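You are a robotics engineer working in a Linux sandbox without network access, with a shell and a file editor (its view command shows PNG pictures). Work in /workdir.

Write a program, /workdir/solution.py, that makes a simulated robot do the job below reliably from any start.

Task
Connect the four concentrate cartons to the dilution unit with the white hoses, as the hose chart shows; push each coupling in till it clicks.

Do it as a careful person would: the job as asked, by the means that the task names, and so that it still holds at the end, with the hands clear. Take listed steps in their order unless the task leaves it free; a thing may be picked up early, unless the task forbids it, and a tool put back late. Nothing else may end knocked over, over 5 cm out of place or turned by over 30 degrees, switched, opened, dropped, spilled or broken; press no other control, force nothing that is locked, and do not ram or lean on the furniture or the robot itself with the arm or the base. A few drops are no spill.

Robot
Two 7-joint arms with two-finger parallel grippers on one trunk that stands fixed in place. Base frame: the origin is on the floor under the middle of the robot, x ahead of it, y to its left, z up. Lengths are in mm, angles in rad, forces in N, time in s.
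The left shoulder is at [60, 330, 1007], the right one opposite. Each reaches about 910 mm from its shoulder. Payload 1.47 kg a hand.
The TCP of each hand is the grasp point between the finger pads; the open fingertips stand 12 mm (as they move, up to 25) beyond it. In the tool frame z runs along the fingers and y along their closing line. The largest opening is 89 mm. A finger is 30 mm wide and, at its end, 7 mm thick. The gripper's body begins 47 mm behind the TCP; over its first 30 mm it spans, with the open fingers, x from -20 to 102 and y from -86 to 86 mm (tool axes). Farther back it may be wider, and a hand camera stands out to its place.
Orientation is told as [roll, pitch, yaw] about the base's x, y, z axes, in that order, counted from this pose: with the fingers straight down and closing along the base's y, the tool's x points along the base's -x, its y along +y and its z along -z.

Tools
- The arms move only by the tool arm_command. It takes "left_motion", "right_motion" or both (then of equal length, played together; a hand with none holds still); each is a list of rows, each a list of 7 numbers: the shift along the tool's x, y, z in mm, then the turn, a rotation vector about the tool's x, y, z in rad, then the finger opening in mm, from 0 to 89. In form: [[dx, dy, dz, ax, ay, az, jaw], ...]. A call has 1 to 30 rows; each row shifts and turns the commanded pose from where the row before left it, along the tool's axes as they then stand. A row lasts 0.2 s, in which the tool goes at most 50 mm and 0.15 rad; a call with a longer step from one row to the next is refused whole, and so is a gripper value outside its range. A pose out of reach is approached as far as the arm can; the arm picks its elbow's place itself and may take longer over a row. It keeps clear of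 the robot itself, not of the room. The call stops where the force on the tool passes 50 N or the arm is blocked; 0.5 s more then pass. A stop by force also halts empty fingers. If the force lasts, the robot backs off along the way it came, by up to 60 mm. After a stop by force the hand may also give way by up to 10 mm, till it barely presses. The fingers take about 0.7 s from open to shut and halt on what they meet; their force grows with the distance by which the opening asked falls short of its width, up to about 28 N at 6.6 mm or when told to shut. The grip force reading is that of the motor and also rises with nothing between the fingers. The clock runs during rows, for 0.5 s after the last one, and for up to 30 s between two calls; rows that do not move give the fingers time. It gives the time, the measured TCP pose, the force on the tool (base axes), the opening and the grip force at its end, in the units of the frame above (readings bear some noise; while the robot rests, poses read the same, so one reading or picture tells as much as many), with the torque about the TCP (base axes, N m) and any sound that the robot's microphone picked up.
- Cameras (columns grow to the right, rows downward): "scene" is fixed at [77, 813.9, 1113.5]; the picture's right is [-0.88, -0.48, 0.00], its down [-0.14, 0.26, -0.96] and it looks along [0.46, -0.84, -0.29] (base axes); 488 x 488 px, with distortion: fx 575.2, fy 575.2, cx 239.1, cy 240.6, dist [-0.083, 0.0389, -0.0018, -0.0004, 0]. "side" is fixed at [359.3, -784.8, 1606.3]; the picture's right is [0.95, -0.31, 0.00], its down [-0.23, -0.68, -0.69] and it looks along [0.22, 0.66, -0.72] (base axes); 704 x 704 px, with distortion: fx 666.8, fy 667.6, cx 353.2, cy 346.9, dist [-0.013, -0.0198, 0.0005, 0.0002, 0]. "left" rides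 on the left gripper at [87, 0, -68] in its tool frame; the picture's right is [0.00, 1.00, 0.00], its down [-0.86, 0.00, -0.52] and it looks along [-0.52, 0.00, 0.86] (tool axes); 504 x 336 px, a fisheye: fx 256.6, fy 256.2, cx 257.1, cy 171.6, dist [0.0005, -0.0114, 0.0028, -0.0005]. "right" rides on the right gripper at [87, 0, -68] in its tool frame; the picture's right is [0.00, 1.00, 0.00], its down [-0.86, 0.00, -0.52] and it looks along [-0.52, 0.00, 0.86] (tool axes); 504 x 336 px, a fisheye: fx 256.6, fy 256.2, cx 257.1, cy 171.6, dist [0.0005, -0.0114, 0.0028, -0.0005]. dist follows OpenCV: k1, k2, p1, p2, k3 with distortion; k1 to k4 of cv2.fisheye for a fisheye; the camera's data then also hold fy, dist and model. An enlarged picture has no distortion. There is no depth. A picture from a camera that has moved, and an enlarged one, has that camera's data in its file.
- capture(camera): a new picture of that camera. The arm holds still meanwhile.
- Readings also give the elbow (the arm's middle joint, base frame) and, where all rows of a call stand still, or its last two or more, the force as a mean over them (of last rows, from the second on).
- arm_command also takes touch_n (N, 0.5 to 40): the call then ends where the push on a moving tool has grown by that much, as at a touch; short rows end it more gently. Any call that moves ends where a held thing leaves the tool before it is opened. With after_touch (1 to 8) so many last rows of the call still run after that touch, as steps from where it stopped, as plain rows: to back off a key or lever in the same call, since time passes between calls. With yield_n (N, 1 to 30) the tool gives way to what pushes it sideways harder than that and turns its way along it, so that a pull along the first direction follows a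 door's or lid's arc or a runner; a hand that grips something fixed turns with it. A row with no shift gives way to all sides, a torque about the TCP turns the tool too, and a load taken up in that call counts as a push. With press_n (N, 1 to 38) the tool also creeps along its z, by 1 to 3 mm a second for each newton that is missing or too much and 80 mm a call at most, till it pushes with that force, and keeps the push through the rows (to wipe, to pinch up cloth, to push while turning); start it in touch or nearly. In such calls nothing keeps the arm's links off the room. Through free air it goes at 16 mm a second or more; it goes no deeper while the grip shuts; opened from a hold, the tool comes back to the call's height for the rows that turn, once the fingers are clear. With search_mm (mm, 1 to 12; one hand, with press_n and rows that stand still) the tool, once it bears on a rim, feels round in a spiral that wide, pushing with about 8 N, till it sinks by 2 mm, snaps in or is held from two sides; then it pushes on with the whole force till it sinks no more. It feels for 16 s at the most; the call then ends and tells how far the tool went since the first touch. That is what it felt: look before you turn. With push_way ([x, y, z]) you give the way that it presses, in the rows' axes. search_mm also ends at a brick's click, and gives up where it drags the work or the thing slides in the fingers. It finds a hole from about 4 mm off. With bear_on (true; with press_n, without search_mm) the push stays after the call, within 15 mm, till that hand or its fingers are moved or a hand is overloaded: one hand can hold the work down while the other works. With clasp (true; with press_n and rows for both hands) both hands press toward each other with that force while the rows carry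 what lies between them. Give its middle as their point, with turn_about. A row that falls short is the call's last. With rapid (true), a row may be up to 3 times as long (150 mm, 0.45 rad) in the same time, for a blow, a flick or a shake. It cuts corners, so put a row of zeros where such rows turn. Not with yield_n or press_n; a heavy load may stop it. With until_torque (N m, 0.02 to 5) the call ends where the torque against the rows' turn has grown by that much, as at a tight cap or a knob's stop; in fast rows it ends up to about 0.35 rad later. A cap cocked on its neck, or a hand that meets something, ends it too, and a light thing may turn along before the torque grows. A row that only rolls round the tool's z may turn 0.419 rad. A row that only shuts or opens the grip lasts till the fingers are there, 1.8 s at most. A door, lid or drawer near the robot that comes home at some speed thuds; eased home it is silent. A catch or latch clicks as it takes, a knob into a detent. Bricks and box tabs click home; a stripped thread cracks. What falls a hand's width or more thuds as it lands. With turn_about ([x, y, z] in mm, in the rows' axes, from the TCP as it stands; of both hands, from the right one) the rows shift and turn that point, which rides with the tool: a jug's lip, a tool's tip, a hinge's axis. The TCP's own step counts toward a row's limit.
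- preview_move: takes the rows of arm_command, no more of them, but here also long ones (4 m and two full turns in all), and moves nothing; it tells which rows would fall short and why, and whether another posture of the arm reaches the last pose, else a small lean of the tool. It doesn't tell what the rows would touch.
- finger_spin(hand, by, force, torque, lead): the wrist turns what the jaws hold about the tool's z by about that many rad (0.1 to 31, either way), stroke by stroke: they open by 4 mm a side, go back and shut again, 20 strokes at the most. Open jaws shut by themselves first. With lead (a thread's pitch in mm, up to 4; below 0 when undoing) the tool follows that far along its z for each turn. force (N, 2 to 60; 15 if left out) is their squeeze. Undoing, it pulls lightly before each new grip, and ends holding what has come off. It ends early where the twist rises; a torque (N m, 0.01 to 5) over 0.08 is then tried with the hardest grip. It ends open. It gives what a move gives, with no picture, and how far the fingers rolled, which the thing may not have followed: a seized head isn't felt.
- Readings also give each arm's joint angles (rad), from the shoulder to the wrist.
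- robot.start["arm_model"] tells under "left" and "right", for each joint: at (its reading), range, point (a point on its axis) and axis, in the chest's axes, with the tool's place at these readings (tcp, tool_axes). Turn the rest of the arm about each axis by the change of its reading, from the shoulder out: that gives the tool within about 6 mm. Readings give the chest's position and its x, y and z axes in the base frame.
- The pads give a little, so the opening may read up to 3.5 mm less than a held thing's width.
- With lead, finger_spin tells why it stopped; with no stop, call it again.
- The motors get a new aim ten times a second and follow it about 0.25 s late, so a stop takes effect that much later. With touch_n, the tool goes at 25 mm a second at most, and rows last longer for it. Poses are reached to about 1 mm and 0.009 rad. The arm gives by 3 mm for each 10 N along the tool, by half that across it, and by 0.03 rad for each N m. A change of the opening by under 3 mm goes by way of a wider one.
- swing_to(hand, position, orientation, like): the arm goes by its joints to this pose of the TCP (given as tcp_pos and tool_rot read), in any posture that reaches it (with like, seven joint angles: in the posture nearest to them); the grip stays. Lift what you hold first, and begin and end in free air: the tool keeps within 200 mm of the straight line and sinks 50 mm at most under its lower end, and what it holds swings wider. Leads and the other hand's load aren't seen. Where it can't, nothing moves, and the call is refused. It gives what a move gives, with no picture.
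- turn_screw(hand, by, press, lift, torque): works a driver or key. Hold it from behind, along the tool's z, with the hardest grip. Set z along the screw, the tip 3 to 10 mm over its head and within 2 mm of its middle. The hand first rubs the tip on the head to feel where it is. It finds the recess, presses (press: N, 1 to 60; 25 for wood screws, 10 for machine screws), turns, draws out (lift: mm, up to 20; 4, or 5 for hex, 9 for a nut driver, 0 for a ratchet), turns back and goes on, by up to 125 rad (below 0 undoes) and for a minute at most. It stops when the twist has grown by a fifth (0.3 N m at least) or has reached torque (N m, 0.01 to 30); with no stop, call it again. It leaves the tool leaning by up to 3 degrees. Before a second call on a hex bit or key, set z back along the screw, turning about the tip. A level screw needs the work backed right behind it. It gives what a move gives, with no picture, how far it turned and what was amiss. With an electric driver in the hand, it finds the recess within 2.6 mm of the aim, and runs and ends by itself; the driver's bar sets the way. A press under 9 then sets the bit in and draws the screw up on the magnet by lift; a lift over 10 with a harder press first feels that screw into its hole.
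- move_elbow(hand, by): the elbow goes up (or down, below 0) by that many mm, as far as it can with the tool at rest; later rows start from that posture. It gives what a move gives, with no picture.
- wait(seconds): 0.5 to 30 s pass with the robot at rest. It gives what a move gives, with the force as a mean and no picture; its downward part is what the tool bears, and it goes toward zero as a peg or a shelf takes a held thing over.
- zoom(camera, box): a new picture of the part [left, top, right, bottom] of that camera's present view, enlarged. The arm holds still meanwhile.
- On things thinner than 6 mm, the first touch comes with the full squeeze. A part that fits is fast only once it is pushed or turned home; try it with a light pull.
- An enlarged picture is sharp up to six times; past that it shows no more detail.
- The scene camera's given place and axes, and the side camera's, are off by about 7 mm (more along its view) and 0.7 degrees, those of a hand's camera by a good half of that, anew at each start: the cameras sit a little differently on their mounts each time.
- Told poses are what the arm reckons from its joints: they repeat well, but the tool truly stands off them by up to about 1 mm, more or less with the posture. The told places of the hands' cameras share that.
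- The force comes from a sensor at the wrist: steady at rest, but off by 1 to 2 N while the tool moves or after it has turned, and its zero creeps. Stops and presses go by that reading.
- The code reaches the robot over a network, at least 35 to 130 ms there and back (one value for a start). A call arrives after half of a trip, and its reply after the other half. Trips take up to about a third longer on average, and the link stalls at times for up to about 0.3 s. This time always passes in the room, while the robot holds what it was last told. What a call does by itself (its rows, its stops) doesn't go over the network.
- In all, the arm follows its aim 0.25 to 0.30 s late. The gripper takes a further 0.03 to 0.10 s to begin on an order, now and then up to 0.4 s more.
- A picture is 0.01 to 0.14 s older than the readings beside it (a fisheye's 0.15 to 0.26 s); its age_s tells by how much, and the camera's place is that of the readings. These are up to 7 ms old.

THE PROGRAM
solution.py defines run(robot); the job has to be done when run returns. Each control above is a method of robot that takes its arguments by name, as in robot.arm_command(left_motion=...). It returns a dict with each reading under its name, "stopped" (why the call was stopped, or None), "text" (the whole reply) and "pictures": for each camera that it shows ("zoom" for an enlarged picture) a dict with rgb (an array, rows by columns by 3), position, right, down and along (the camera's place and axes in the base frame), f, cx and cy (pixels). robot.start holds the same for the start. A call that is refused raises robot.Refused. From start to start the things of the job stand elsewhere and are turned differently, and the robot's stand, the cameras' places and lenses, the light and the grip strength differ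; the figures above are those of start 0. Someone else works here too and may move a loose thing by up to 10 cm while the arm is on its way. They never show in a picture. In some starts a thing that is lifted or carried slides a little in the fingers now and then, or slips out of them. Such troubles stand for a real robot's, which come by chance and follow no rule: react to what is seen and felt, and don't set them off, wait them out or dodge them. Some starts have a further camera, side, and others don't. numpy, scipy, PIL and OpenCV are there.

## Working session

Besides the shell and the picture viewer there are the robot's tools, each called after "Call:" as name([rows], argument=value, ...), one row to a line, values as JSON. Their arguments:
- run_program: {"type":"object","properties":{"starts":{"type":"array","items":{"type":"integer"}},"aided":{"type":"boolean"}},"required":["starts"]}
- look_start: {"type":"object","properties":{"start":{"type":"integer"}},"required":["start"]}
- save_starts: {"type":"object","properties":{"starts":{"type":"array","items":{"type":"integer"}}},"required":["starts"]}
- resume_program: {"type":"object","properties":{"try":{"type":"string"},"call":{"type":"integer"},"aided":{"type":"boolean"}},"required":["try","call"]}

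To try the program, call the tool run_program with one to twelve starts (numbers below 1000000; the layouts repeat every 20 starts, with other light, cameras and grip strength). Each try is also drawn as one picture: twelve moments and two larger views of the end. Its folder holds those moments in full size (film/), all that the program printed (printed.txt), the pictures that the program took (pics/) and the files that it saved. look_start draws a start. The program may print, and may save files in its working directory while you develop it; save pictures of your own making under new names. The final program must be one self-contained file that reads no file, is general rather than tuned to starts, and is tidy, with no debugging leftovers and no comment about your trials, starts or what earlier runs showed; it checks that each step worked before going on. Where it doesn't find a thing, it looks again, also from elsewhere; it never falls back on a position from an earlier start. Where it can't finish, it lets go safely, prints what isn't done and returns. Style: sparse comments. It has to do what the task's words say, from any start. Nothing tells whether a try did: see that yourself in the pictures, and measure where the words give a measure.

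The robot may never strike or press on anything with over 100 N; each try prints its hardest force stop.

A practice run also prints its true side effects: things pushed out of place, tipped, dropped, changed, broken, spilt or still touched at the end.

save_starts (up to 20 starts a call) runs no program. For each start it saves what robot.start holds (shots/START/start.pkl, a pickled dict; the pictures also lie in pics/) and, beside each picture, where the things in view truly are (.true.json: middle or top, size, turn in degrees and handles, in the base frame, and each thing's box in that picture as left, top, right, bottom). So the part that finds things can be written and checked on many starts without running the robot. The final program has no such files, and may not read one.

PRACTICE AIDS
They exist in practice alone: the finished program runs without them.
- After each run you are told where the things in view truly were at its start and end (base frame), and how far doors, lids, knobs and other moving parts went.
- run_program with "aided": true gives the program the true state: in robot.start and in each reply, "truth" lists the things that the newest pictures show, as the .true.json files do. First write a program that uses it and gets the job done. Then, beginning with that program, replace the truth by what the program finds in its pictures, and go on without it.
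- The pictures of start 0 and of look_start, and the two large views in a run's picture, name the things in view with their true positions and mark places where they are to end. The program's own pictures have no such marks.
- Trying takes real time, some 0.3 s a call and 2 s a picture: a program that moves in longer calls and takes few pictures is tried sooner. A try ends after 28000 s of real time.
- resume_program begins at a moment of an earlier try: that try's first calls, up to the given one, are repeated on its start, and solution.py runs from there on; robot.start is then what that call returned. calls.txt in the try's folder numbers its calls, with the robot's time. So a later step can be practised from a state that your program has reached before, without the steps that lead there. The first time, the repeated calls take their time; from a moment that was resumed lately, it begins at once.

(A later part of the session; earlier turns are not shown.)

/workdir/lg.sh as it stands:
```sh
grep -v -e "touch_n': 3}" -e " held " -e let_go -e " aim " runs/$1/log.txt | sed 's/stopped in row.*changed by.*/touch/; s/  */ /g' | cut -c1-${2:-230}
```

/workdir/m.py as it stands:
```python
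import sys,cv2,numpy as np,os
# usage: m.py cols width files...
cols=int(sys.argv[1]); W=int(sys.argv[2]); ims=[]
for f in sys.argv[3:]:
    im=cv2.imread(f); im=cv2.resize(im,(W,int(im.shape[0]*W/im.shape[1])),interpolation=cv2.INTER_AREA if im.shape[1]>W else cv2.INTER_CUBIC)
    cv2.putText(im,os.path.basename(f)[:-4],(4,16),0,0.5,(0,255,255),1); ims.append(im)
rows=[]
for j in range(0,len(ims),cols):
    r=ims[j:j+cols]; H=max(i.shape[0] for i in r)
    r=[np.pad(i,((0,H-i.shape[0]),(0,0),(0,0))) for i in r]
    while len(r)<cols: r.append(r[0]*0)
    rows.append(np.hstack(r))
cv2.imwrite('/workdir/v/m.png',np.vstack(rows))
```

Call:
run_program(starts=[3,5,7,10,12,15,17,18])

```text
start 3: the program ran to its end; ended at 547 s after 432 calls; force stops 0; side effects: none; picture: runs/014_start3/film.png
truly, at the start (base frame, mm): white suction hose middle [399.0, 427.0, 734.0]; orange hose coupling middle [520.0, 419.0, 737.0], turned -103.0 degrees; orange hose coupling middle [512.0, 381.0, 737.0], turned -103.0 degrees; white suction hose middle [456.0, 295.0, 735.0]; orange hose coupling middle [571.0, 337.0, 737.0], turned -78.0 degrees; orange hose coupling middle [575.0, 305.0, 737.0], turned -75.0 degrees; white suction hose middle [454.0, 245.0, 736.0]; orange hose coupling middle [572.0, 250.0, 738.0], turned -97.0 degrees; orange hose coupling middle [574.0, 227.0, 737.0], turned -90.0 degrees; white suction hose middle [469.0, 175.0, 734.0]; orange hose coupling middle [590.0, 187.0, 737.0], turned -94.0 degrees; orange hose coupling middle [587.0, 148.0, 737.0], turned -94.0 degrees; blue spray button middle [670.0, 200.0, 837.0], slid to -0.0 (shut 0.0, open 5.0); blue spray head middle [670.0, 200.0, 805.0], turned 0.0 degrees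; yellow concentrate carton middle [700.0, 6.0, 813.0], turned -90.0 degrees; dilution unit middle [700.0, -160.0, 834.0], turned -90.0 degrees
truly, at the end (base frame, mm): white suction hose middle [399.0, 427.0, 734.0]; orange hose coupling middle [520.0, 419.0, 737.0], turned -103.0 degrees; orange hose coupling middle [512.0, 381.0, 737.0], turned -103.0 degrees; white suction hose middle [582.0, 129.0, 735.0]; orange hose coupling middle [542.0, 240.0, 738.0], turned -154.0 degrees; orange hose coupling middle [566.0, 246.0, 739.0], turned -177.0 degrees; white suction hose middle [510.0, -167.0, 760.0]; orange hose coupling middle [643.0, -83.0, 786.0], turned -89.0 degrees; orange hose coupling middle [556.0, -327.0, 741.0], turned -150.0 degrees; white suction hose middle [535.0, -329.0, 759.0]; orange hose coupling middle [642.0, -239.0, 785.0], turned -89.0 degrees; orange hose coupling middle [643.0, -422.0, 786.0], turned -91.0 degrees; white spray button middle [662.0, -605.0, 839.0], slid to -0.0 (shut 0.0, open 5.0); white spray head middle [662.0, -605.0, 807.0], turned 70.0 degrees
truly, parts that move: blue spray button slides from 0 (shut) to 5 (open) mm: -0 at the start, -0 to -0 on the way, -0 at the end; white spray button slides from 0 (shut) to 5 (open) mm: -0 at the start, -0 to -0 on the way, -0 at the end; dip tube of the white head turns from -32 (shut) to 32 (open) degrees: -0.1 at the start, -0.1 to -0.1 on the way, -0.1 at the end; dip tube of the blue head turns from -32 (shut) to 32 (open) degrees: -0.1 at the start, -0.1 to -0.1 on the way, -0.1 at the end
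Trying again: the right hand fell short of its goal
Trying again: the right hand fell short of its goal
Trying again: the right hand fell short of its goal
Trying again: the right hand fell short of its goal
Trying again: the right hand fell short of its goal
Trying again: the right hand fell short of its goal
Trying again: the right hand fell short of its goal
Giving up: a hose could not be connected
plugged 3

start 5: the program ran to its end; ended at 521 s after 390 calls; force stops 0; side effects: none; picture: runs/014_start5/film.png
truly, at the start (base frame, mm): white suction hose middle [520.0, 278.0, 734.0]; orange hose coupling middle [641.0, 274.0, 737.0], turned -101.0 degrees; orange hose coupling middle [634.0, 236.0, 737.0], turned -101.0 degrees; white suction hose middle [520.0, 159.0, 738.0]; orange hose coupling middle [634.0, 196.0, 738.0], turned -79.0 degrees; orange hose coupling middle [635.0, 188.0, 753.0], turned -68.0 degrees; white suction hose middle [593.0, 154.0, 734.0]; orange hose coupling middle [717.0, 153.0, 737.0], turned -99.0 degrees; orange hose coupling middle [704.0, 113.0, 737.0], turned -96.0 degrees; white suction hose middle [493.0, 29.0, 734.0]; orange hose coupling middle [614.0, 42.0, 737.0], turned -93.0 degrees; orange hose coupling middle [612.0, 3.0, 737.0], turned -93.0 degrees; blue spray button middle [720.0, 50.0, 837.0], slid to -0.0 (shut 0.0, open 5.0); blue spray head middle [720.0, 50.0, 805.0], turned 0.0 degrees; sponge middle [740.0, 220.0, 746.0]; blue-topped spray bottle middle [720.0, 50.0, 776.0], turned 0.0 degrees
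truly, at the end (base frame, mm): white suction hose middle [567.0, -151.0, 747.0]; orange hose coupling middle [693.0, -144.0, 785.0], turned -90.0 degrees; orange hose coupling middle [656.0, -243.0, 738.0], turned -125.0 degrees; white suction hose middle [519.0, 168.0, 735.0]; orange hose coupling middle [634.0, 194.0, 738.0], turned -82.0 degrees; orange hose coupling middle [628.0, 216.0, 738.0], turned -61.0 degrees; white suction hose middle [592.0, -355.0, 768.0]; orange hose coupling middle [693.0, -233.0, 785.0], turned -88.0 degrees; orange hose coupling middle [693.0, -475.0, 786.0], turned -91.0 degrees; white suction hose middle [584.0, -481.0, 760.0]; orange hose coupling middle [693.0, -389.0, 785.0], turned -89.0 degrees; orange hose coupling middle [693.0, -572.0, 786.0], turned -91.0 degrees
truly, parts that move: blue spray button slides from 0 (shut) to 5 (open) mm: -0 at the start, -0 to -0 on the way, -0 at the end; dip tube of the white head turns from -32 (shut) to 32 (open) degrees: -0.1 at the start, -0.1 to -0.1 on the way, -0.1 at the end; white spray button slides from 0 (shut) to 5 (open) mm: -0 at the start, -0 to -0 on the way, -0 at the end; dip tube of the blue head turns from -32 (shut) to 32 (open) degrees: -0.1 at the start, -0.1 to -0.1 on the way, -0.1 at the end
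Trying again: stopped in row 7 (right hand): the held thing left the tool; the commanded pose is now the measured one
Trying again: the hose's free end does not show
Trying again: the hose's free end does not show
Trying again: the hose's free end does not show
Trying again: the hose's free end does not show
Trying again: the hose's free end does not show
Trying again: the hose's free end does not show
Giving up: a hose could not be connected
plugged 5

start 7: the program ran to its end; ended at 477 s after 378 calls; force stops 0; side effects: none; picture: runs/014_start7/film.png
truly, at the start (base frame, mm): white suction hose middle [447.0, 280.0, 733.0]; orange hose coupling middle [569.0, 276.0, 737.0], turned -101.0 degrees; orange hose coupling middle [561.0, 238.0, 737.0], turned -101.0 degrees; white suction hose middle [644.0, 135.0, 735.0]; orange hose coupling middle [744.0, 142.0, 737.0], turned -65.0 degrees; orange hose coupling middle [761.0, 107.0, 737.0], turned -65.0 degrees; white suction hose middle [529.0, 89.0, 734.0]; orange hose coupling middle [646.0, 118.0, 737.0], turned -86.0 degrees; orange hose coupling middle [650.0, 79.0, 737.0], turned -85.0 degrees; white suction hose middle [438.0, 35.0, 733.0]; orange hose coupling middle [560.0, 40.0, 737.0], turned -97.0 degrees; orange hose coupling middle [555.0, 1.0, 737.0], turned -97.0 degrees
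truly, at the end (base frame, mm): white suction hose middle [584.0, -240.0, 765.0]; orange hose coupling middle [693.0, -144.0, 785.0], turned -90.0 degrees; orange hose coupling middle [693.0, -336.0, 785.0], turned -91.0 degrees; white suction hose middle [645.0, 138.0, 734.0]; orange hose coupling middle [746.0, 144.0, 738.0], turned -65.0 degrees; orange hose coupling middle [762.0, 107.0, 738.0], turned -66.0 degrees; white suction hose middle [593.0, -354.0, 766.0]; orange hose coupling middle [693.0, -233.0, 785.0], turned -88.0 degrees; orange hose coupling middle [693.0, -475.0, 786.0], turned -91.0 degrees; white suction hose middle [585.0, -481.0, 761.0]; orange hose coupling middle [693.0, -388.0, 786.0], turned -89.0 degrees; orange hose coupling middle [693.0, -572.0, 786.0], turned -91.0 degrees
truly, parts that move: blue spray button slides from 0 (shut) to 5 (open) mm: -0 at the start, -0 to -0 on the way, -0 at the end; dip tube of the white head turns from -32 (shut) to 32 (open) degrees: -0.1 at the start, -0.1 to -0.1 on the way, -0.1 at the end; white spray button slides from 0 (shut) to 5 (open) mm: -0 at the start, -0 to -0 on the way, -0 at the end; dip tube of the blue head turns from -32 (shut) to 32 (open) degrees: -0.1 at the start, -0.1 to -0.1 on the way, -0.1 at the end
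Trying again: the right hand fell short of its goal
Trying again: the right hand fell short of its goal
Trying again: no hand can take hold of the hose
Trying again: no hand can take hold of the hose
Trying again: no hand can take hold of the hose
Trying again: no hand can take hold of the hose
Trying again: no hand can take hold of the hose
Trying again: no hand can take hold of the hose
Trying again: no hand can take hold of the hose
Trying again: no hand can take hold of the hose
Trying again: no hand can take hold of the hose
Trying again: no hand can take hold of the hose
Trying again: no hand can take hold of the hose
Trying again: no hand can take hold of the hose
Trying again: no hand can take hold of the hose
Trying again: no hand can take hold of the hose
Giving up: a hose could not be connected
plugged 6

start 10: the program ran to its end; ended at 502 s after 348 calls; force stops 0; side effects: none; picture: runs/014_start10/film.png
truly, at the start (base frame, mm): white suction hose middle [387.0, 310.0, 734.0]; orange hose coupling middle [508.0, 317.0, 737.0], turned -95.0 degrees; orange hose coupling middle [504.0, 278.0, 737.0], turned -95.0 degrees; white suction hose middle [494.0, 165.0, 734.0]; orange hose coupling middle [611.0, 198.0, 737.0], turned -83.0 degrees; orange hose coupling middle [615.0, 159.0, 737.0], turned -83.0 degrees; white suction hose middle [364.0, 131.0, 735.0]; orange hose coupling middle [483.0, 166.0, 738.0], turned -80.0 degrees; orange hose coupling middle [483.0, 123.0, 737.0], turned -82.0 degrees; white suction hose middle [442.0, 87.0, 734.0]; orange hose coupling middle [560.0, 123.0, 737.0], turned -92.0 degrees; orange hose coupling middle [559.0, 84.0, 737.0], turned -92.0 degrees; red concentrate carton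 middle [611.0, -25.0, 813.0], turned -89.0 degrees; yellow concentrate carton middle [612.0, -121.0, 813.0], turned -89.0 degrees; blue spray button middle [620.0, 100.0, 837.0], slid to -0.0 (shut 0.0, open 5.0); blue spray head middle [620.0, 100.0, 805.0], turned 0.0 degrees
truly, at the end (base frame, mm): white suction hose middle [387.0, 310.0, 734.0]; orange hose coupling middle [508.0, 317.0, 737.0], turned -95.0 degrees; orange hose coupling middle [504.0, 278.0, 737.0], turned -95.0 degrees; white suction hose middle [494.0, 165.0, 734.0]; orange hose coupling middle [611.0, 198.0, 737.0], turned -83.0 degrees; orange hose coupling middle [615.0, 159.0, 738.0], turned -83.0 degrees; white suction hose middle [363.0, -251.0, 735.0]; orange hose coupling middle [482.0, -260.0, 738.0], turned 94.0 degrees; orange hose coupling middle [482.0, -243.0, 738.0], turned 85.0 degrees; white suction hose middle [452.0, -468.0, 760.0]; orange hose coupling middle [558.0, -366.0, 785.0], turned -89.0 degrees; orange hose coupling middle [559.0, -550.0, 785.0], turned -90.0 degrees; green concentrate carton middle [617.0, -453.0, 813.0], turned -89.0 degrees; blue concentrate carton middle [618.0, -549.0, 813.0], turned -89.0 degrees; white spray button middle [612.0, -705.0, 839.0], slid to -0.0 (shut 0.0, open 5.0)
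truly, parts that move: blue spray button slides from 0 (shut) to 5 (open) mm: -0 at the start, -0 to -0 on the way, -0 at the end; white spray button slides from 0 (shut) to 5 (open) mm: -0 at the start, -0 to -0 on the way, -0 at the end; dip tube of the blue head turns from -32 (shut) to 32 (open) degrees: -0.1 at the start, -0.1 to -0.1 on the way, -0.1 at the end; dip tube of the white head turns from -32 (shut) to 32 (open) degrees: -0.1 at the start, -0.1 to -0.1 on the way, -0.1 at the end
Trying again: the fingers did not get down to the table
Trying again: the fingers did not get down to the table
Giving up: a hose could not be connected
plugged 2

start 12: the program crashed; ended at 29 s after 20 calls; force stops 0; side effects: none; picture: runs/014_start12/film.png
truly, at the start (base frame, mm): white suction hose middle [495.0, 388.0, 734.0]; orange hose coupling middle [616.0, 377.0, 737.0], turned -104.0 degrees; orange hose coupling middle [606.0, 339.0, 737.0], turned -104.0 degrees; white suction hose middle [429.0, 229.0, 734.0]; orange hose coupling middle [535.0, 287.0, 737.0], turned -73.0 degrees; orange hose coupling middle [549.0, 248.0, 738.0], turned -71.0 degrees; white suction hose middle [525.0, 217.0, 735.0]; orange hose coupling middle [645.0, 224.0, 737.0], turned -96.0 degrees; orange hose coupling middle [645.0, 201.0, 738.0], turned -90.0 degrees; white suction hose middle [531.0, 32.0, 734.0]; orange hose coupling middle [620.0, 115.0, 737.0], turned -56.0 degrees; orange hose coupling middle [642.0, 83.0, 737.0], turned -56.0 degrees
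truly, at the end (base frame, mm): white suction hose middle [495.0, 388.0, 734.0]; orange hose coupling middle [616.0, 377.0, 737.0], turned -104.0 degrees; orange hose coupling middle [606.0, 339.0, 737.0], turned -104.0 degrees; white suction hose middle [429.0, 229.0, 734.0]; orange hose coupling middle [535.0, 287.0, 737.0], turned -73.0 degrees; orange hose coupling middle [549.0, 248.0, 738.0], turned -71.0 degrees; white suction hose middle [525.0, 217.0, 735.0]; orange hose coupling middle [645.0, 224.0, 737.0], turned -96.0 degrees; orange hose coupling middle [645.0, 201.0, 738.0], turned -90.0 degrees; white suction hose middle [531.0, 32.0, 734.0]; orange hose coupling middle [620.0, 115.0, 737.0], turned -56.0 degrees; orange hose coupling middle [642.0, 83.0, 737.0], turned -56.0 degrees; dilution unit middle [750.0, -210.0, 834.0], turned -90.0 degrees; green concentrate carton middle [750.0, -376.0, 813.0], turned -90.0 degrees; dilution board middle [743.0, -210.0, 769.0], turned -90.0 degrees; yellow concentrate carton middle [750.0, -44.0, 813.0], turned -90.0 degrees
Giving up: the right hand fell short of its goal
Traceback (most recent call last):
  File "solution.py", line 1087, in run
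    _run(_Count(robot)); log('END', sorted(_J[0].plugged)); print('plugged', len(_J[0].plugged))
    ~~~~^^^^^^^^^^^^^^^
  File "solution.py", line 1017, in run
    job.arms.park()
    ~~~~~~~~~~~~~^^
  File "solution.py", line 642, in park
    self.move((PARKING[self.hand], leaning(0, 0)))
    ~~~~~~~~~^^^^^^^^^^^^^^^^^^^^^^^^^^^^^^^^^^^^^
  File "solution.py", line 630, in move
    raise Trouble(f"the {self.hand} hand fell short of its goal")
<run_path>.Trouble: the right hand fell short of its goal

start 15: the program ran to its end; ended at 584 s after 394 calls; force stops 0; side effects: none; picture: runs/014_start15/film.png
truly, at the start (base frame, mm): white suction hose middle [357.0, 291.0, 734.0]; orange hose coupling middle [476.0, 316.0, 737.0], turned -87.0 degrees; orange hose coupling middle [478.0, 277.0, 737.0], turned -87.0 degrees; white suction hose middle [455.0, 153.0, 736.0]; orange hose coupling middle [564.0, 205.0, 738.0], turned -74.0 degrees; orange hose coupling middle [576.0, 168.0, 738.0], turned -75.0 degrees; white suction hose middle [349.0, 133.0, 736.0]; orange hose coupling middle [458.0, 97.0, 752.0], turned -118.0 degrees; orange hose coupling middle [467.0, 116.0, 738.0], turned -91.0 degrees; white suction hose middle [355.0, 66.0, 734.0]; orange hose coupling middle [473.0, 94.0, 737.0], turned -86.0 degrees; orange hose coupling middle [476.0, 55.0, 737.0], turned -86.0 degrees; yellow concentrate carton middle [600.0, -94.0, 813.0], turned -90.0 degrees; red concentrate carton middle [600.0, 2.0, 813.0], turned -90.0 degrees; blue spray button middle [570.0, 100.0, 837.0], slid to -0.0 (shut 0.0, open 5.0); blue spray head middle [570.0, 100.0, 805.0], turned 0.0 degrees
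truly, at the end (base frame, mm): white suction hose middle [440.0, -118.0, 771.0]; orange hose coupling middle [543.0, 2.0, 785.0], turned -88.0 degrees; orange hose coupling middle [543.0, -234.0, 785.0], turned -91.0 degrees; white suction hose middle [434.0, -191.0, 763.0]; orange hose coupling middle [541.0, -95.0, 785.0], turned -89.0 degrees; orange hose coupling middle [543.0, -286.0, 786.0], turned -91.0 degrees; white suction hose middle [444.0, -304.0, 766.0]; orange hose coupling middle [543.0, -425.0, 786.0], turned 88.0 degrees; orange hose coupling middle [543.0, -183.0, 786.0], turned 92.0 degrees; white suction hose middle [435.0, -430.0, 761.0]; orange hose coupling middle [544.0, -339.0, 786.0], turned -89.0 degrees; orange hose coupling middle [543.0, -521.0, 786.0], turned -92.0 degrees; blue concentrate carton middle [601.0, -522.0, 813.0], turned -90.0 degrees; green concentrate carton middle [601.0, -426.0, 813.0], turned -90.0 degrees; white spray button middle [562.0, -705.0, 839.0], slid to -0.0 (shut 0.0, open 5.0); white spray head middle [562.0, -705.0, 807.0], turned 70.0 degrees
truly, parts that move: blue spray button slides from 0 (shut) to 5 (open) mm: -0 at the start, -0 to -0 on the way, -0 at the end; white spray button slides from 0 (shut) to 5 (open) mm: -0 at the start, -0 to -0 on the way, -0 at the end; green spray button slides from 0 (shut) to 5 (open) mm: -0 at the start, -0 to -0 on the way, -0 at the end; dip tube of the blue head turns from -32 (shut) to 32 (open) degrees: -0.1 at the start, -0.1 to -0.1 on the way, -0.1 at the end; dip tube of the white head turns from -32 (shut) to 32 (open) degrees: -0.1 at the start, -0.1 to -0.1 on the way, -0.1 at the end
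Trying again: stopped in row 9 (right hand): the held thing left the tool; the commanded pose is now the measured one
plugged 8

start 17: the program ran to its end; ended at 369 s after 317 calls; force stops 0; side effects: none; picture: runs/014_start17/film.png
truly, at the start (base frame, mm): white suction hose middle [354.0, 191.0, 734.0]; orange hose coupling middle [473.0, 214.0, 737.0], turned -88.0 degrees; orange hose coupling middle [474.0, 175.0, 737.0], turned -88.0 degrees; white suction hose middle [351.0, 61.0, 734.0]; orange hose coupling middle [470.0, 87.0, 737.0], turned -87.0 degrees; orange hose coupling middle [472.0, 48.0, 737.0], turned -87.0 degrees; white suction hose middle [484.0, 67.0, 736.0]; orange hose coupling middle [600.0, 98.0, 738.0], turned -82.0 degrees; orange hose coupling middle [605.0, 59.0, 738.0], turned -82.0 degrees; white suction hose middle [408.0, -33.0, 734.0]; orange hose coupling middle [528.0, -17.0, 737.0], turned -92.0 degrees; orange hose coupling middle [527.0, -56.0, 737.0], turned -92.0 degrees; blue spray button middle [620.0, 0.0, 837.0], slid to -0.0 (shut 0.0, open 5.0); blue spray head middle [620.0, 0.0, 805.0], turned 0.0 degrees; sponge middle [640.0, 170.0, 746.0]; blue-topped spray bottle middle [620.0, 0.0, 776.0], turned 0.0 degrees
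truly, at the end (base frame, mm): white suction hose middle [354.0, 191.0, 734.0]; orange hose coupling middle [473.0, 214.0, 737.0], turned -88.0 degrees; orange hose coupling middle [474.0, 175.0, 737.0], turned -88.0 degrees; white suction hose middle [351.0, 61.0, 734.0]; orange hose coupling middle [470.0, 87.0, 737.0], turned -87.0 degrees; orange hose coupling middle [472.0, 48.0, 737.0], turned -87.0 degrees; white suction hose middle [484.0, 67.0, 736.0]; orange hose coupling middle [600.0, 98.0, 738.0], turned -82.0 degrees; orange hose coupling middle [605.0, 59.0, 738.0], turned -82.0 degrees; white suction hose middle [365.0, -283.0, 734.0]; orange hose coupling middle [474.0, -202.0, 738.0], turned -64.0 degrees; orange hose coupling middle [487.0, -333.0, 738.0], turned -98.0 degrees; green concentrate carton middle [650.0, -526.0, 813.0], turned -90.0 degrees; dilution unit middle [650.0, -360.0, 834.0], turned -90.0 degrees
truly, parts that move: blue spray button slides from 0 (shut) to 5 (open) mm: -0 at the start, -0 to -0 on the way, -0 at the end
Trying again: the right hand fell short of its goal
Trying again: the right hand fell short of its goal
Trying again: the right hand fell short of its goal
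Trying again: the right hand fell short of its goal
Trying again: the right hand fell short of its goal
Trying again: the right hand fell short of its goal
Trying again: the right hand fell short of its goal
Trying again: the right hand fell short of its goal
Trying again: the right hand fell short of its goal
Trying again: the right hand fell short of its goal
Trying again: the right hand fell short of its goal
Trying again: the right hand fell short of its goal
Trying again: the right hand fell short of its goal
Trying again: the right hand fell short of its goal
Giving up: a hose could not be connected
plugged 0

start 18: the program ran to its end; ended at 632 s after 474 calls; force stops 0; side effects: none; picture: runs/014_start18/film.png
truly, at the start (base frame, mm): white suction hose middle [473.0, 261.0, 734.0]; orange hose coupling middle [594.0, 264.0, 737.0], turned -98.0 degrees; orange hose coupling middle [589.0, 225.0, 737.0], turned -98.0 degrees; white suction hose middle [455.0, 172.0, 734.0]; orange hose coupling middle [576.0, 187.0, 737.0], turned -92.0 degrees; orange hose coupling middle [575.0, 148.0, 737.0], turned -92.0 degrees; white suction hose middle [400.0, 99.0, 748.0]; orange hose coupling middle [513.0, 136.0, 738.0], turned -80.0 degrees; orange hose coupling middle [520.0, 108.0, 739.0], turned -67.0 degrees; white suction hose middle [463.0, 55.0, 734.0]; orange hose coupling middle [582.0, 26.0, 737.0], turned -111.0 degrees; orange hose coupling middle [564.0, -8.0, 737.0], turned -111.0 degrees; blue spray button middle [670.0, 50.0, 837.0], slid to -0.0 (shut 0.0, open 5.0); blue spray head middle [670.0, 50.0, 805.0], turned 0.0 degrees; sponge middle [690.0, 220.0, 746.0]; blue-topped spray bottle middle [670.0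, 50.0, 776.0], turned 0.0 degrees
truly, at the end (base frame, mm): white suction hose middle [443.0, -69.0, 734.0]; orange hose coupling middle [559.0, -3.0, 737.0], turned -71.0 degrees; orange hose coupling middle [560.0, -125.0, 737.0], turned -101.0 degrees; white suction hose middle [523.0, -270.0, 765.0]; orange hose coupling middle [629.0, -171.0, 786.0], turned -88.0 degrees; orange hose coupling middle [635.0, -362.0, 785.0], turned -89.0 degrees; white suction hose middle [535.0, -387.0, 765.0]; orange hose coupling middle [629.0, -259.0, 785.0], turned -86.0 degrees; orange hose coupling middle [640.0, -502.0, 786.0], turned -89.0 degrees; white suction hose middle [532.0, -510.0, 760.0]; orange hose coupling middle [637.0, -414.0, 785.0], turned -87.0 degrees; orange hose coupling middle [643.0, -598.0, 786.0], turned -89.0 degrees
truly, parts that move: blue spray button slides from 0 (shut) to 5 (open) mm: -0 at the start, -0 to -0 on the way, -0 at the end; white spray button slides from 0 (shut) to 5 (open) mm: -0 at the start, -0 to -0 on the way, -0 at the end; dip tube of the blue head turns from -32 (shut) to 32 (open) degrees: -0.1 at the start, -0.1 to -0.1 on the way, -0.1 at the end
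Trying again: the fingers did not get down to the table
Trying again: the socket does not show
Trying again: the socket does not show
Trying again: the socket does not show
Trying again: the socket does not show
Trying again: the socket does not show
Trying again: the socket does not show
Trying again: the socket does not show
Giving up: a hose could not be connected
plugged 6
```

```bash
cd /workdir; for i in 3 7 12 17; do echo == $i; grep -A1 REACH runs/014_start$i/log.txt | grep -v '^--' | sed "s/hand out of reach, approached as far as the arm can//; s/(1 is at the shoulder)//; s/'left_elbow[^']*',//; s/REACH arm_command//" | cut -c1-190 | head -4; done; ./lg.sh 014_start17 150| sed -n 4,12p | grep -v REACH
```

```text
== 3
[294 376s]      [ 'right_elbow: [185.1, -316.0, 1276.9]', 'right : row 4 (row 4: joint 3, 7 at its end ; short by 12.0 mm and 0.017 rad)']
[295 378s]      [ 'right_elbow: [185.9, -317.0, 1276.0]', 'right : row 1 (row 1: joint 1, 3, 7 at its end ; short by 8.0 mm and 0.017 rad)']
[296 379s]      [ 'right_elbow: [185.2, -317.9, 1277.0]', 'right : row 1 (row 1: joint 1, 3, 7 at its end ; short by 6.0 mm and 0.035 rad)']
[296 379s]   !! plug Trouble('the right hand fell short of its goal')
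== 7
[46 64s]      [ 'right_elbow: [217.9, -313.9, 1259.0]', 'right : row 17 (row 17: joint 3, 7 at its end ; short by 21.0 mm and 0.017 rad)']
[47 68s]      [ 'right_elbow: [218.0, -315.0, 1258.9]', 'right : row 2 (row 2: joint 1, 3, 7 at its end ; short by 5.0 mm and 0.017 rad)']
[48 70s]      [ 'right_elbow: [217.1, -315.8, 1258.8]', 'right : row 2 (row 2: joint 1, 3, 7 at its end ; short by 9.0 mm and 0.017 rad)']
[48 70s]   !! shift Trouble('the right hand fell short of its goal')
== 12
[15 23s]      [ 'right_elbow: [172.9, -300.0, 1281.1]', 'right : row 3 (row 3: joint 3, 7 at its end ; short by 22.0 mm and 0.14 rad)']
[16 24s]      [ 'right_elbow: [171.0, -300.0, 1281.0]', 'right : row 1 (row 1: joint 3, 7 at its end ; short by 19.0 mm and 0.122 rad)']
[17 25s]      [ 'right_elbow: [168.0, -301.0, 1283.0]', 'right : row 1 (row 1: joint 3, 7 at its end ; short by 19.0 mm and 0.122 rad)']
[17 26s]   !! calibrate Trouble('the right hand fell short of its goal')
== 17
[45 63s]      [ 'right_elbow: [156.3, -321.1, 1289.0]', 'right : row 15 (row 15: joint 3, 7 at its end ; short by 19.0 mm and 0.017 rad)']
[46 67s]      [ 'right_elbow: [156.1, -323.0, 1289.1]', 'right : row 2 (row 2: joint 1, 3, 7 at its end ; short by 7.0 mm and 0.017 rad)']
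[47 68s]      [ 'right_elbow: [156.1, -323.9, 1289.0]', 'right : row 2 (row 2: joint 1, 3, 7 at its end ; short by 10.0 mm and 0.0 rad)']
[47 69s]   !! shift Trouble('the right hand fell short of its goal')
[35 47s] survey l 440 (77,305,-1° 0.87 R) (76,344,-1° 0.87 L) (132,409,5° 0.76 R) (-0,420,8° 0.86 R) (134,447,5° 0.74 L) (5,458,9° 0.87 L) (130,535,1°
[35 47s] shift [(-126, 14.0)]
[38 54s] pick r (77,305,-1° 0.87 R) 8.0 [6.5 6.5] 
[47 69s] !! shift Trouble('the right hand fell short of its goal')
[52 75s] STEP (5,) []
[56 77s] survey r 128 (113,36,-16° 0.87 R) (147,227,41° 0.75 L)
```

```bash
cd /workdir && ./lg.sh 014_start10 130 | grep -e survey -e pick -e '!!' | sed -n 7,20p; ./lg.sh 014_start5 130 | grep -B3 -A3 -m1 "free end" ; ./lg.sh 014_start7 120| tail -4; L(){ ls runs/014_start$1/sv_* | tail -$2 | head -1; }; python m.py 4 480 $(L 5 1) $(L 7 1) $(L 10 1) $(L 10 2) $(L 10 10) $(L 3 1) $(ls runs/014_start18/pics/*right.png | tail -3 | head -1) $(ls runs/014_start18/pics/*right.png | tail -1)
```

```text
[93 131s] survey l 440 (82,418,-4° 0.85 R) (77,441,-3° 0.88 L) (-55,449,7° 0.86 R) (-51,488,6° 0.86 L) (54,569,-7° 0.86 R) (50,608
[96 138s] pick r (82,418,-4° 0.85 R) 55.5 [6.5 4.4] 
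[100 145s] !! pick Trouble('the fingers did not get down to the table')
[107 154s] survey l 440 (82,418,-4° 0.85 R) (76,440,-4° 0.89 L) (-55,449,7° 0.86 R) (-51,488,6° 0.86 L) (54,569,-7° 0.86 R) (50,60
[110 162s] pick r (82,418,-4° 0.85 R) 75.5 [6.5 5.4] 
[114 169s] !! pick Trouble('the fingers did not get down to the table')
[121 178s] survey l 440 (82,418,-4° 0.84 R) (76,440,-4° 0.88 L) (-55,448,7° 0.86 R) (-51,487,6° 0.86 L) (54,569,-7° 0.85 R) (50,60
[124 185s] pick r (82,418,-4° 0.84 R) 95.5 [6.5 6.5] 
[141 214s] survey r 120 (84,11,10° 0.85 R) (85,31,1° 0.83 L)
[143 214s] pick r (84,11,10° 0.85 R) 45.5 [6.5 5.7] 
[160 240s] survey r 120 (84,29,2° 0.84 R) (84,47,-8° 0.83 L)
[162 240s] pick r (84,29,2° 0.84 R) 45.5 [6.5 4.8] 
[179 265s] survey r 121 (86,31,3° 0.83 R) (86,49,-6° 0.82 L)
[181 265s] pick r (86,31,3° 0.83 R) 45.5 [6.5 4.1] 
[353 487s] pick r (38,100,-22° 0.84 ?) 45.5 [6.5 6.5] 
[365 506s] STEP (1, 4) [1, 2, 5, 6, 7]
[369 509s] survey r 140
[369 509s] !! finish_hose Trouble("the hose's free end does not show")
[369 509s] STEP (1, 4) [1, 2, 5, 6, 7]
[373 510s] survey r 140
[373 510s] !! finish_hose Trouble("the hose's free end does not show")
[377 474s] survey l 582 (-52,416,24° 0.84 R) (-36,453,26° 0.86 L)
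[377 474s] shift []
[377 474s] !! shift Trouble('no hand can take hold of the hose')
[378 478s] END [1, 2, 4, 5, 6, 7]
```

View /workdir/v/m.png

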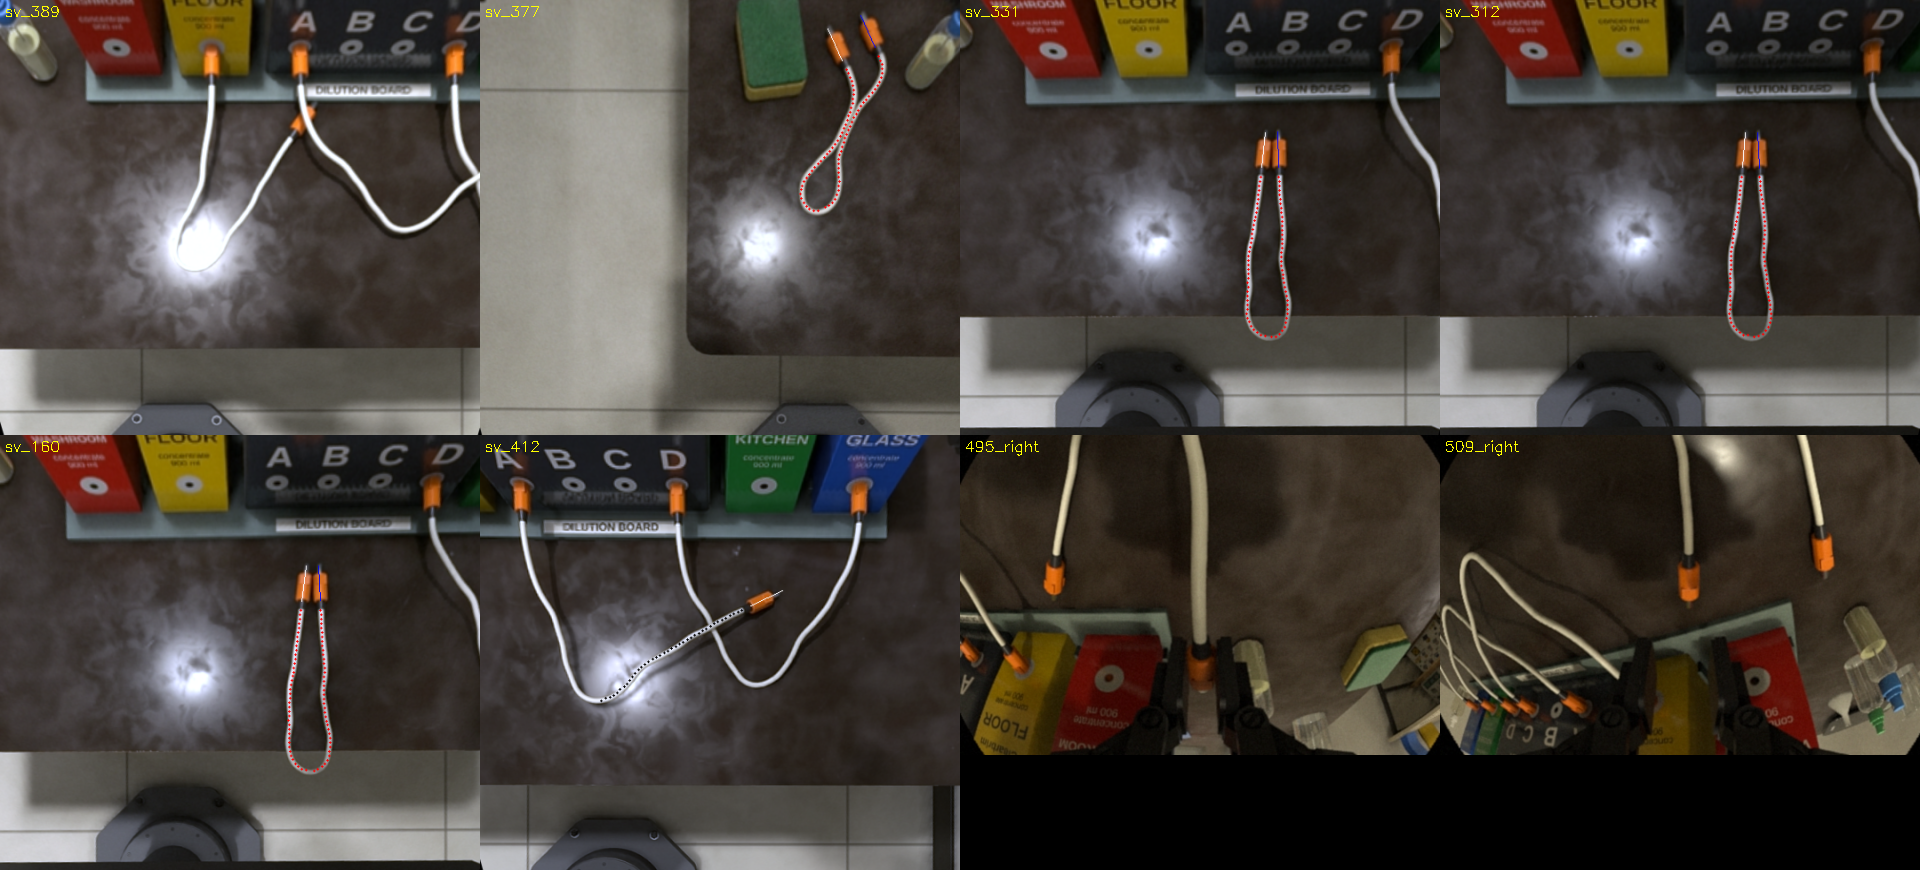

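```bash
cd /workdir && for i in 15 18; do echo == $i; ./lg.sh 014_start$i 170 | grep -e "survey" -e 'pick' -e '!!' -e shift -e thud -e press_n| grep -v -e "?) 8.0" -e "[0-9] ([^)]*?)$" -e "L) 8.0 .6.5 6.5"| sed 's/ 0\.[0-9][0-9] / /g; s/^\[[0-9]* [0-9]*s\] //; s/survey/sv/' | tr '\n' '|' | cut -c1-1700; echo; done; grep -B2 "did not get" runs/014_start{10,18}/log.txt -h | grep cmd | cut -c1-90; grep -h "touch_n': 17" runs/014*/log.txt | grep -c snap;  grep -h "touch_n': 17" runs/014*/log.txt | grep -v snap | cut -c1-100
```

```text
== 15
sv l 440 (76,319,5° ?) (90,358,-28° R) (85,380,1° L) (-24,431,17° R) (-12,469,17° L) (74,540,3° R) (76,579,2° L)|shift [(-51, 355.0)]|sv r 40 (83,-49,1° R) (90,40,18° L)|shift [(-126, 14.0)]|pick r (83,-49,1° R) 8.0 [6.5 6.5] |sv r -36 (85,-124,-6° R) (105,23,31° L)|sv l 440 (82,380,-15° ?) (-25,430,16° R) (-12,468,16° L) (74,540,4° R) (76,579,4° L)|shift [(105, 355.0)]|pick l (82,380,-15° ?) 125.5 [6.5 6.5] |sv l 249 (91,177,25° R) (94,195,16° L) (-25,432,14° R) (-13,468,16° L) (73,539,3° ?)|shift [(30, 14.0)]|pick r (91,177,25° R) 45.5 [6.5 4.4] |sv r 119 (89,29,-6° R) (124,179,36° L)|shift [(30, 14.0)]|pick r (41,5,-22° ?) 45.5 [6.5 6.5] |shift [(30, 14.0)]|pick r (48,-32,-34° ?) 45.5 [6.5 6.5] |shift [(30, 14.0)]|pick r (48,-21,-32° ?) 45.5 [6.5 6.5] |shift [(30, 14.0)]|pick r (40,-12,-27° ?) 45.5 [6.5 6.5] |sv l 440 (-24,433,15° R) (-13,468,15° L) (73,540,4° R) (75,578,2° L)|shift [(118, 14.0)]|pick r (-24,433,15° R) 125.5 [6.5 6.5] |sv r 208 (89,116,-6° R) (177,292,57° L)|sv l 440 (74,540,4° R) (75,579,2° L)|shift [(214, 14.0)]|pick l (74,540,4° R) 8.0 [6.5 6.5] |sv l 304 (83,218,-9° R) (147,410,52° L)|

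== 18
sv l 440 (78,330,-22° R) (59,364,-23° L) (117,448,5° R) (125,476,10° L) (63,486,-4° R) (61,525,-3° L) (47,562,-9° R) (40,6|shift [(-126, 355.0)]|pick r (78,330,-22° R) 8.0 [6.5 6.5] |sv r -37 (88,-130,-1° R) (99,-42,17° L)|sv l 440 (117,447,6° R) (125,476,10° L) (62,486,-4° R) (60,525,-3° L) (46,562,-10° R) (40,601,-10° L)|shift [(30, 14.0)]|pick r (117,447,6° R) 8.0 [6.5 2.3] |sv r 123 (90,30,1° R) (159,179,49° L)|sv l 440 (63,487,-3° R) (61,525,-4° L) (47,562,-10° R) (40,601,-10° L)|shift [(118, 14.0)]|pick r (63,487,-3° R) 8.0 [6.5 6.5] |sv r 208 (87,116,-10° R) (152,310,52° L)|!! pick Trouble('the fingers did not get down to the table')|sv l 440 (46,563,-10° R) (40,601,-9° L)|shift [(214, 14.0)]|pick l (46,563,-10° R) 45.5 [6.5 6.5] |sv l 304 (88,211,-5° R) (164,400,56° L)|!! sight_socket Trouble('the socket does not show')|sv r 304 (90,234,-25° R) (74,338,-0° L)|shift [(214, 14.0)]|pick r (90,234,-25° R) 8.0 [6.5 6.5] |sv r 304 (86,209,-12° R) (79,335,17° L)|!! sight_socket Trouble('the socket does not show')|sv r 304 (85,235,-22° R) (75,339,1° L)|shift [(214, 14.0)]|pick r (85,235,-22° R) 8.0 [6.5 6.5] |sv r 304 (86,208,-12° R) (83,332,17° L)|!! sight_socket Trouble('the socket does not show')|sv r 304 (87,234,-22° R) (74,338,1° L)|shift [(214, 14.0)]|pick r (87,234,-22° R) 8.0 [6.5 6.5] |sv r 303 (85,210,-10° R) (84,330,17° L)|!! sight_socket Trouble('the socket does not show')|sv r 303 (90,228,-25° R) (73,337,1° L)|!! sight_socket Trouble('the socket does not show')|sv r 303 (88,246,-22° R) (74,338,-1° L)|shift [(214, 14.0)]|pick r (88,246,-22° R) 8.0 [6.5 6.5] |sv r 304 (86,211,-11° R) (83,332,16° L)|!! sight_socket Trouble('the socket does not show')|sv r 304 (8

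[100 143s]     cmd r {'touch_n': 3} [136.6 419.8  30.7] F [0.0, -0.1, 0.8] w 16.8  stopped
[114 167s]     cmd r {'touch_n': 3} [156.8 420.8  30.6] F [0.3, 0.0, 0.5] w 17.5  stopped 
[197 292s]     cmd r {'touch_n': 3} [ 63.2 104.8  57.1] F [-5.9, -1.2, 10.7] w 29.3  stopp
20
[85 125s]     cmd r {'touch_n': 17} [ 36.1 -76.7  72.5] F [-0.8, -0.1, 0.0] w 14.8  stopped in row 7
[273 381s]     cmd r {'touch_n': 17} [  29.4 -166.3   73.8] F [0.9, 0.0, -2.9] w 14.8  stopped in ro
[390 568s]     cmd r {'touch_n': 17} [25.2 25.3 73.9] F [3.6, -0.5, -3.4] w 14.8  stopped in row 9 (
[125 186s]     cmd r {'touch_n': 17} [36.  77.6 72.5] F [-0.2, 0.2, -0.3] w 14.8  stopped in row 7 (
[183 274s]     cmd r {'touch_n': 17} [ 38.4 166.4  74.5] F [-0.2, 0.5, 0.1] w 14.8  stopped in row 6
[64 92s]     cmd r {'touch_n': 17} [ 35.1 -77.4  75.5] F [-1.2, -0.4, -0.2] w 14.7  stopped in row 7
[83 122s]     cmd r {'touch_n': 17} [  33.3 -261.7   75.1] F [-1.3, 0.2, -0.3] w 14.7  stopped in ro
[277 347s]     cmd r {'touch_n': 17} [38.1 77.5 71.9] F [-1.2, -0.3, -0.2] w 14.7  stopped in row 6 
[134 175s]     cmd r {'touch_n': 17} [ 35.4 -76.8  74.1] F [-0.1, -0.1, -0.1] w 14.8  stopped in row
[154 204s]     cmd r {'touch_n': 17} [  33.  -261.2   74.7] F [-3.0, 0.2, 0.1] w 14.8  stopped in ro
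```

```bash
cd /workdir && sed -n '/^\[19[0-7] /p;/^\[20[0-9] /p;/^\[21[0-4] /p' runs/014_start18/log.txt | cut -c1-100; cat > pic.py <<'E'
import sys,glob
# pic.py run call -> newest picture file taken at or before that call
R='runs/'+sys.argv[1]; P=sorted(glob.glob(R+'/pics/*.png')); P=[p for p in P if '/000_' not in p]
n=sum(1 for l in open(R+'/calls.txt') if l.split()[0].isdigit() and int(l.split()[0])<=int(sys.argv[2]) and l.split()[-1] in('capture','zoom'))
print(P[n-1])
E
python m.py 3 480 $(python pic.py 014_start18 195) $(ls runs/014_start18/sv_19* runs/014_start18/sv_20*)
```

```text
[190 285s]   survey r 156 (56,99,-13° 0.88 ?)
[191 285s]   pick r (56,99,-13° 0.88 ?) 8.0 [6.5 6.5] 
[193 289s]     aim [3.6 2.1 0. ] 1.5
[197 292s]     cmd r {'touch_n': 3} [ 63.2 104.8  57.1] F [-5.9, -1.2, 10.7] w 29.3  stopped in row 
[197 293s]   !! pick Trouble('the fingers did not get down to the table')
[197 293s]   let_go [ 63.2 104.8  57.1] 29.3
[202 297s]   survey r 139 (55,100,-12° 0.87 ?)
[203 297s]   pick r (55,100,-12° 0.87 ?) 8.0 [6.5 6.5] 
[205 300s]     aim [ 2.8  2.  -0. ] 1.0
[208 303s]     cmd r {'touch_n': 3} [ 64.  105.5  27.7] F [-0.6, 0.4, 1.3] w 27.5  stopped in row 9 
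[210 307s]     held 14.8 [ 64.  105.   29.4]
[210 307s]   plug 4
[212 310s]     ring 0.9
```

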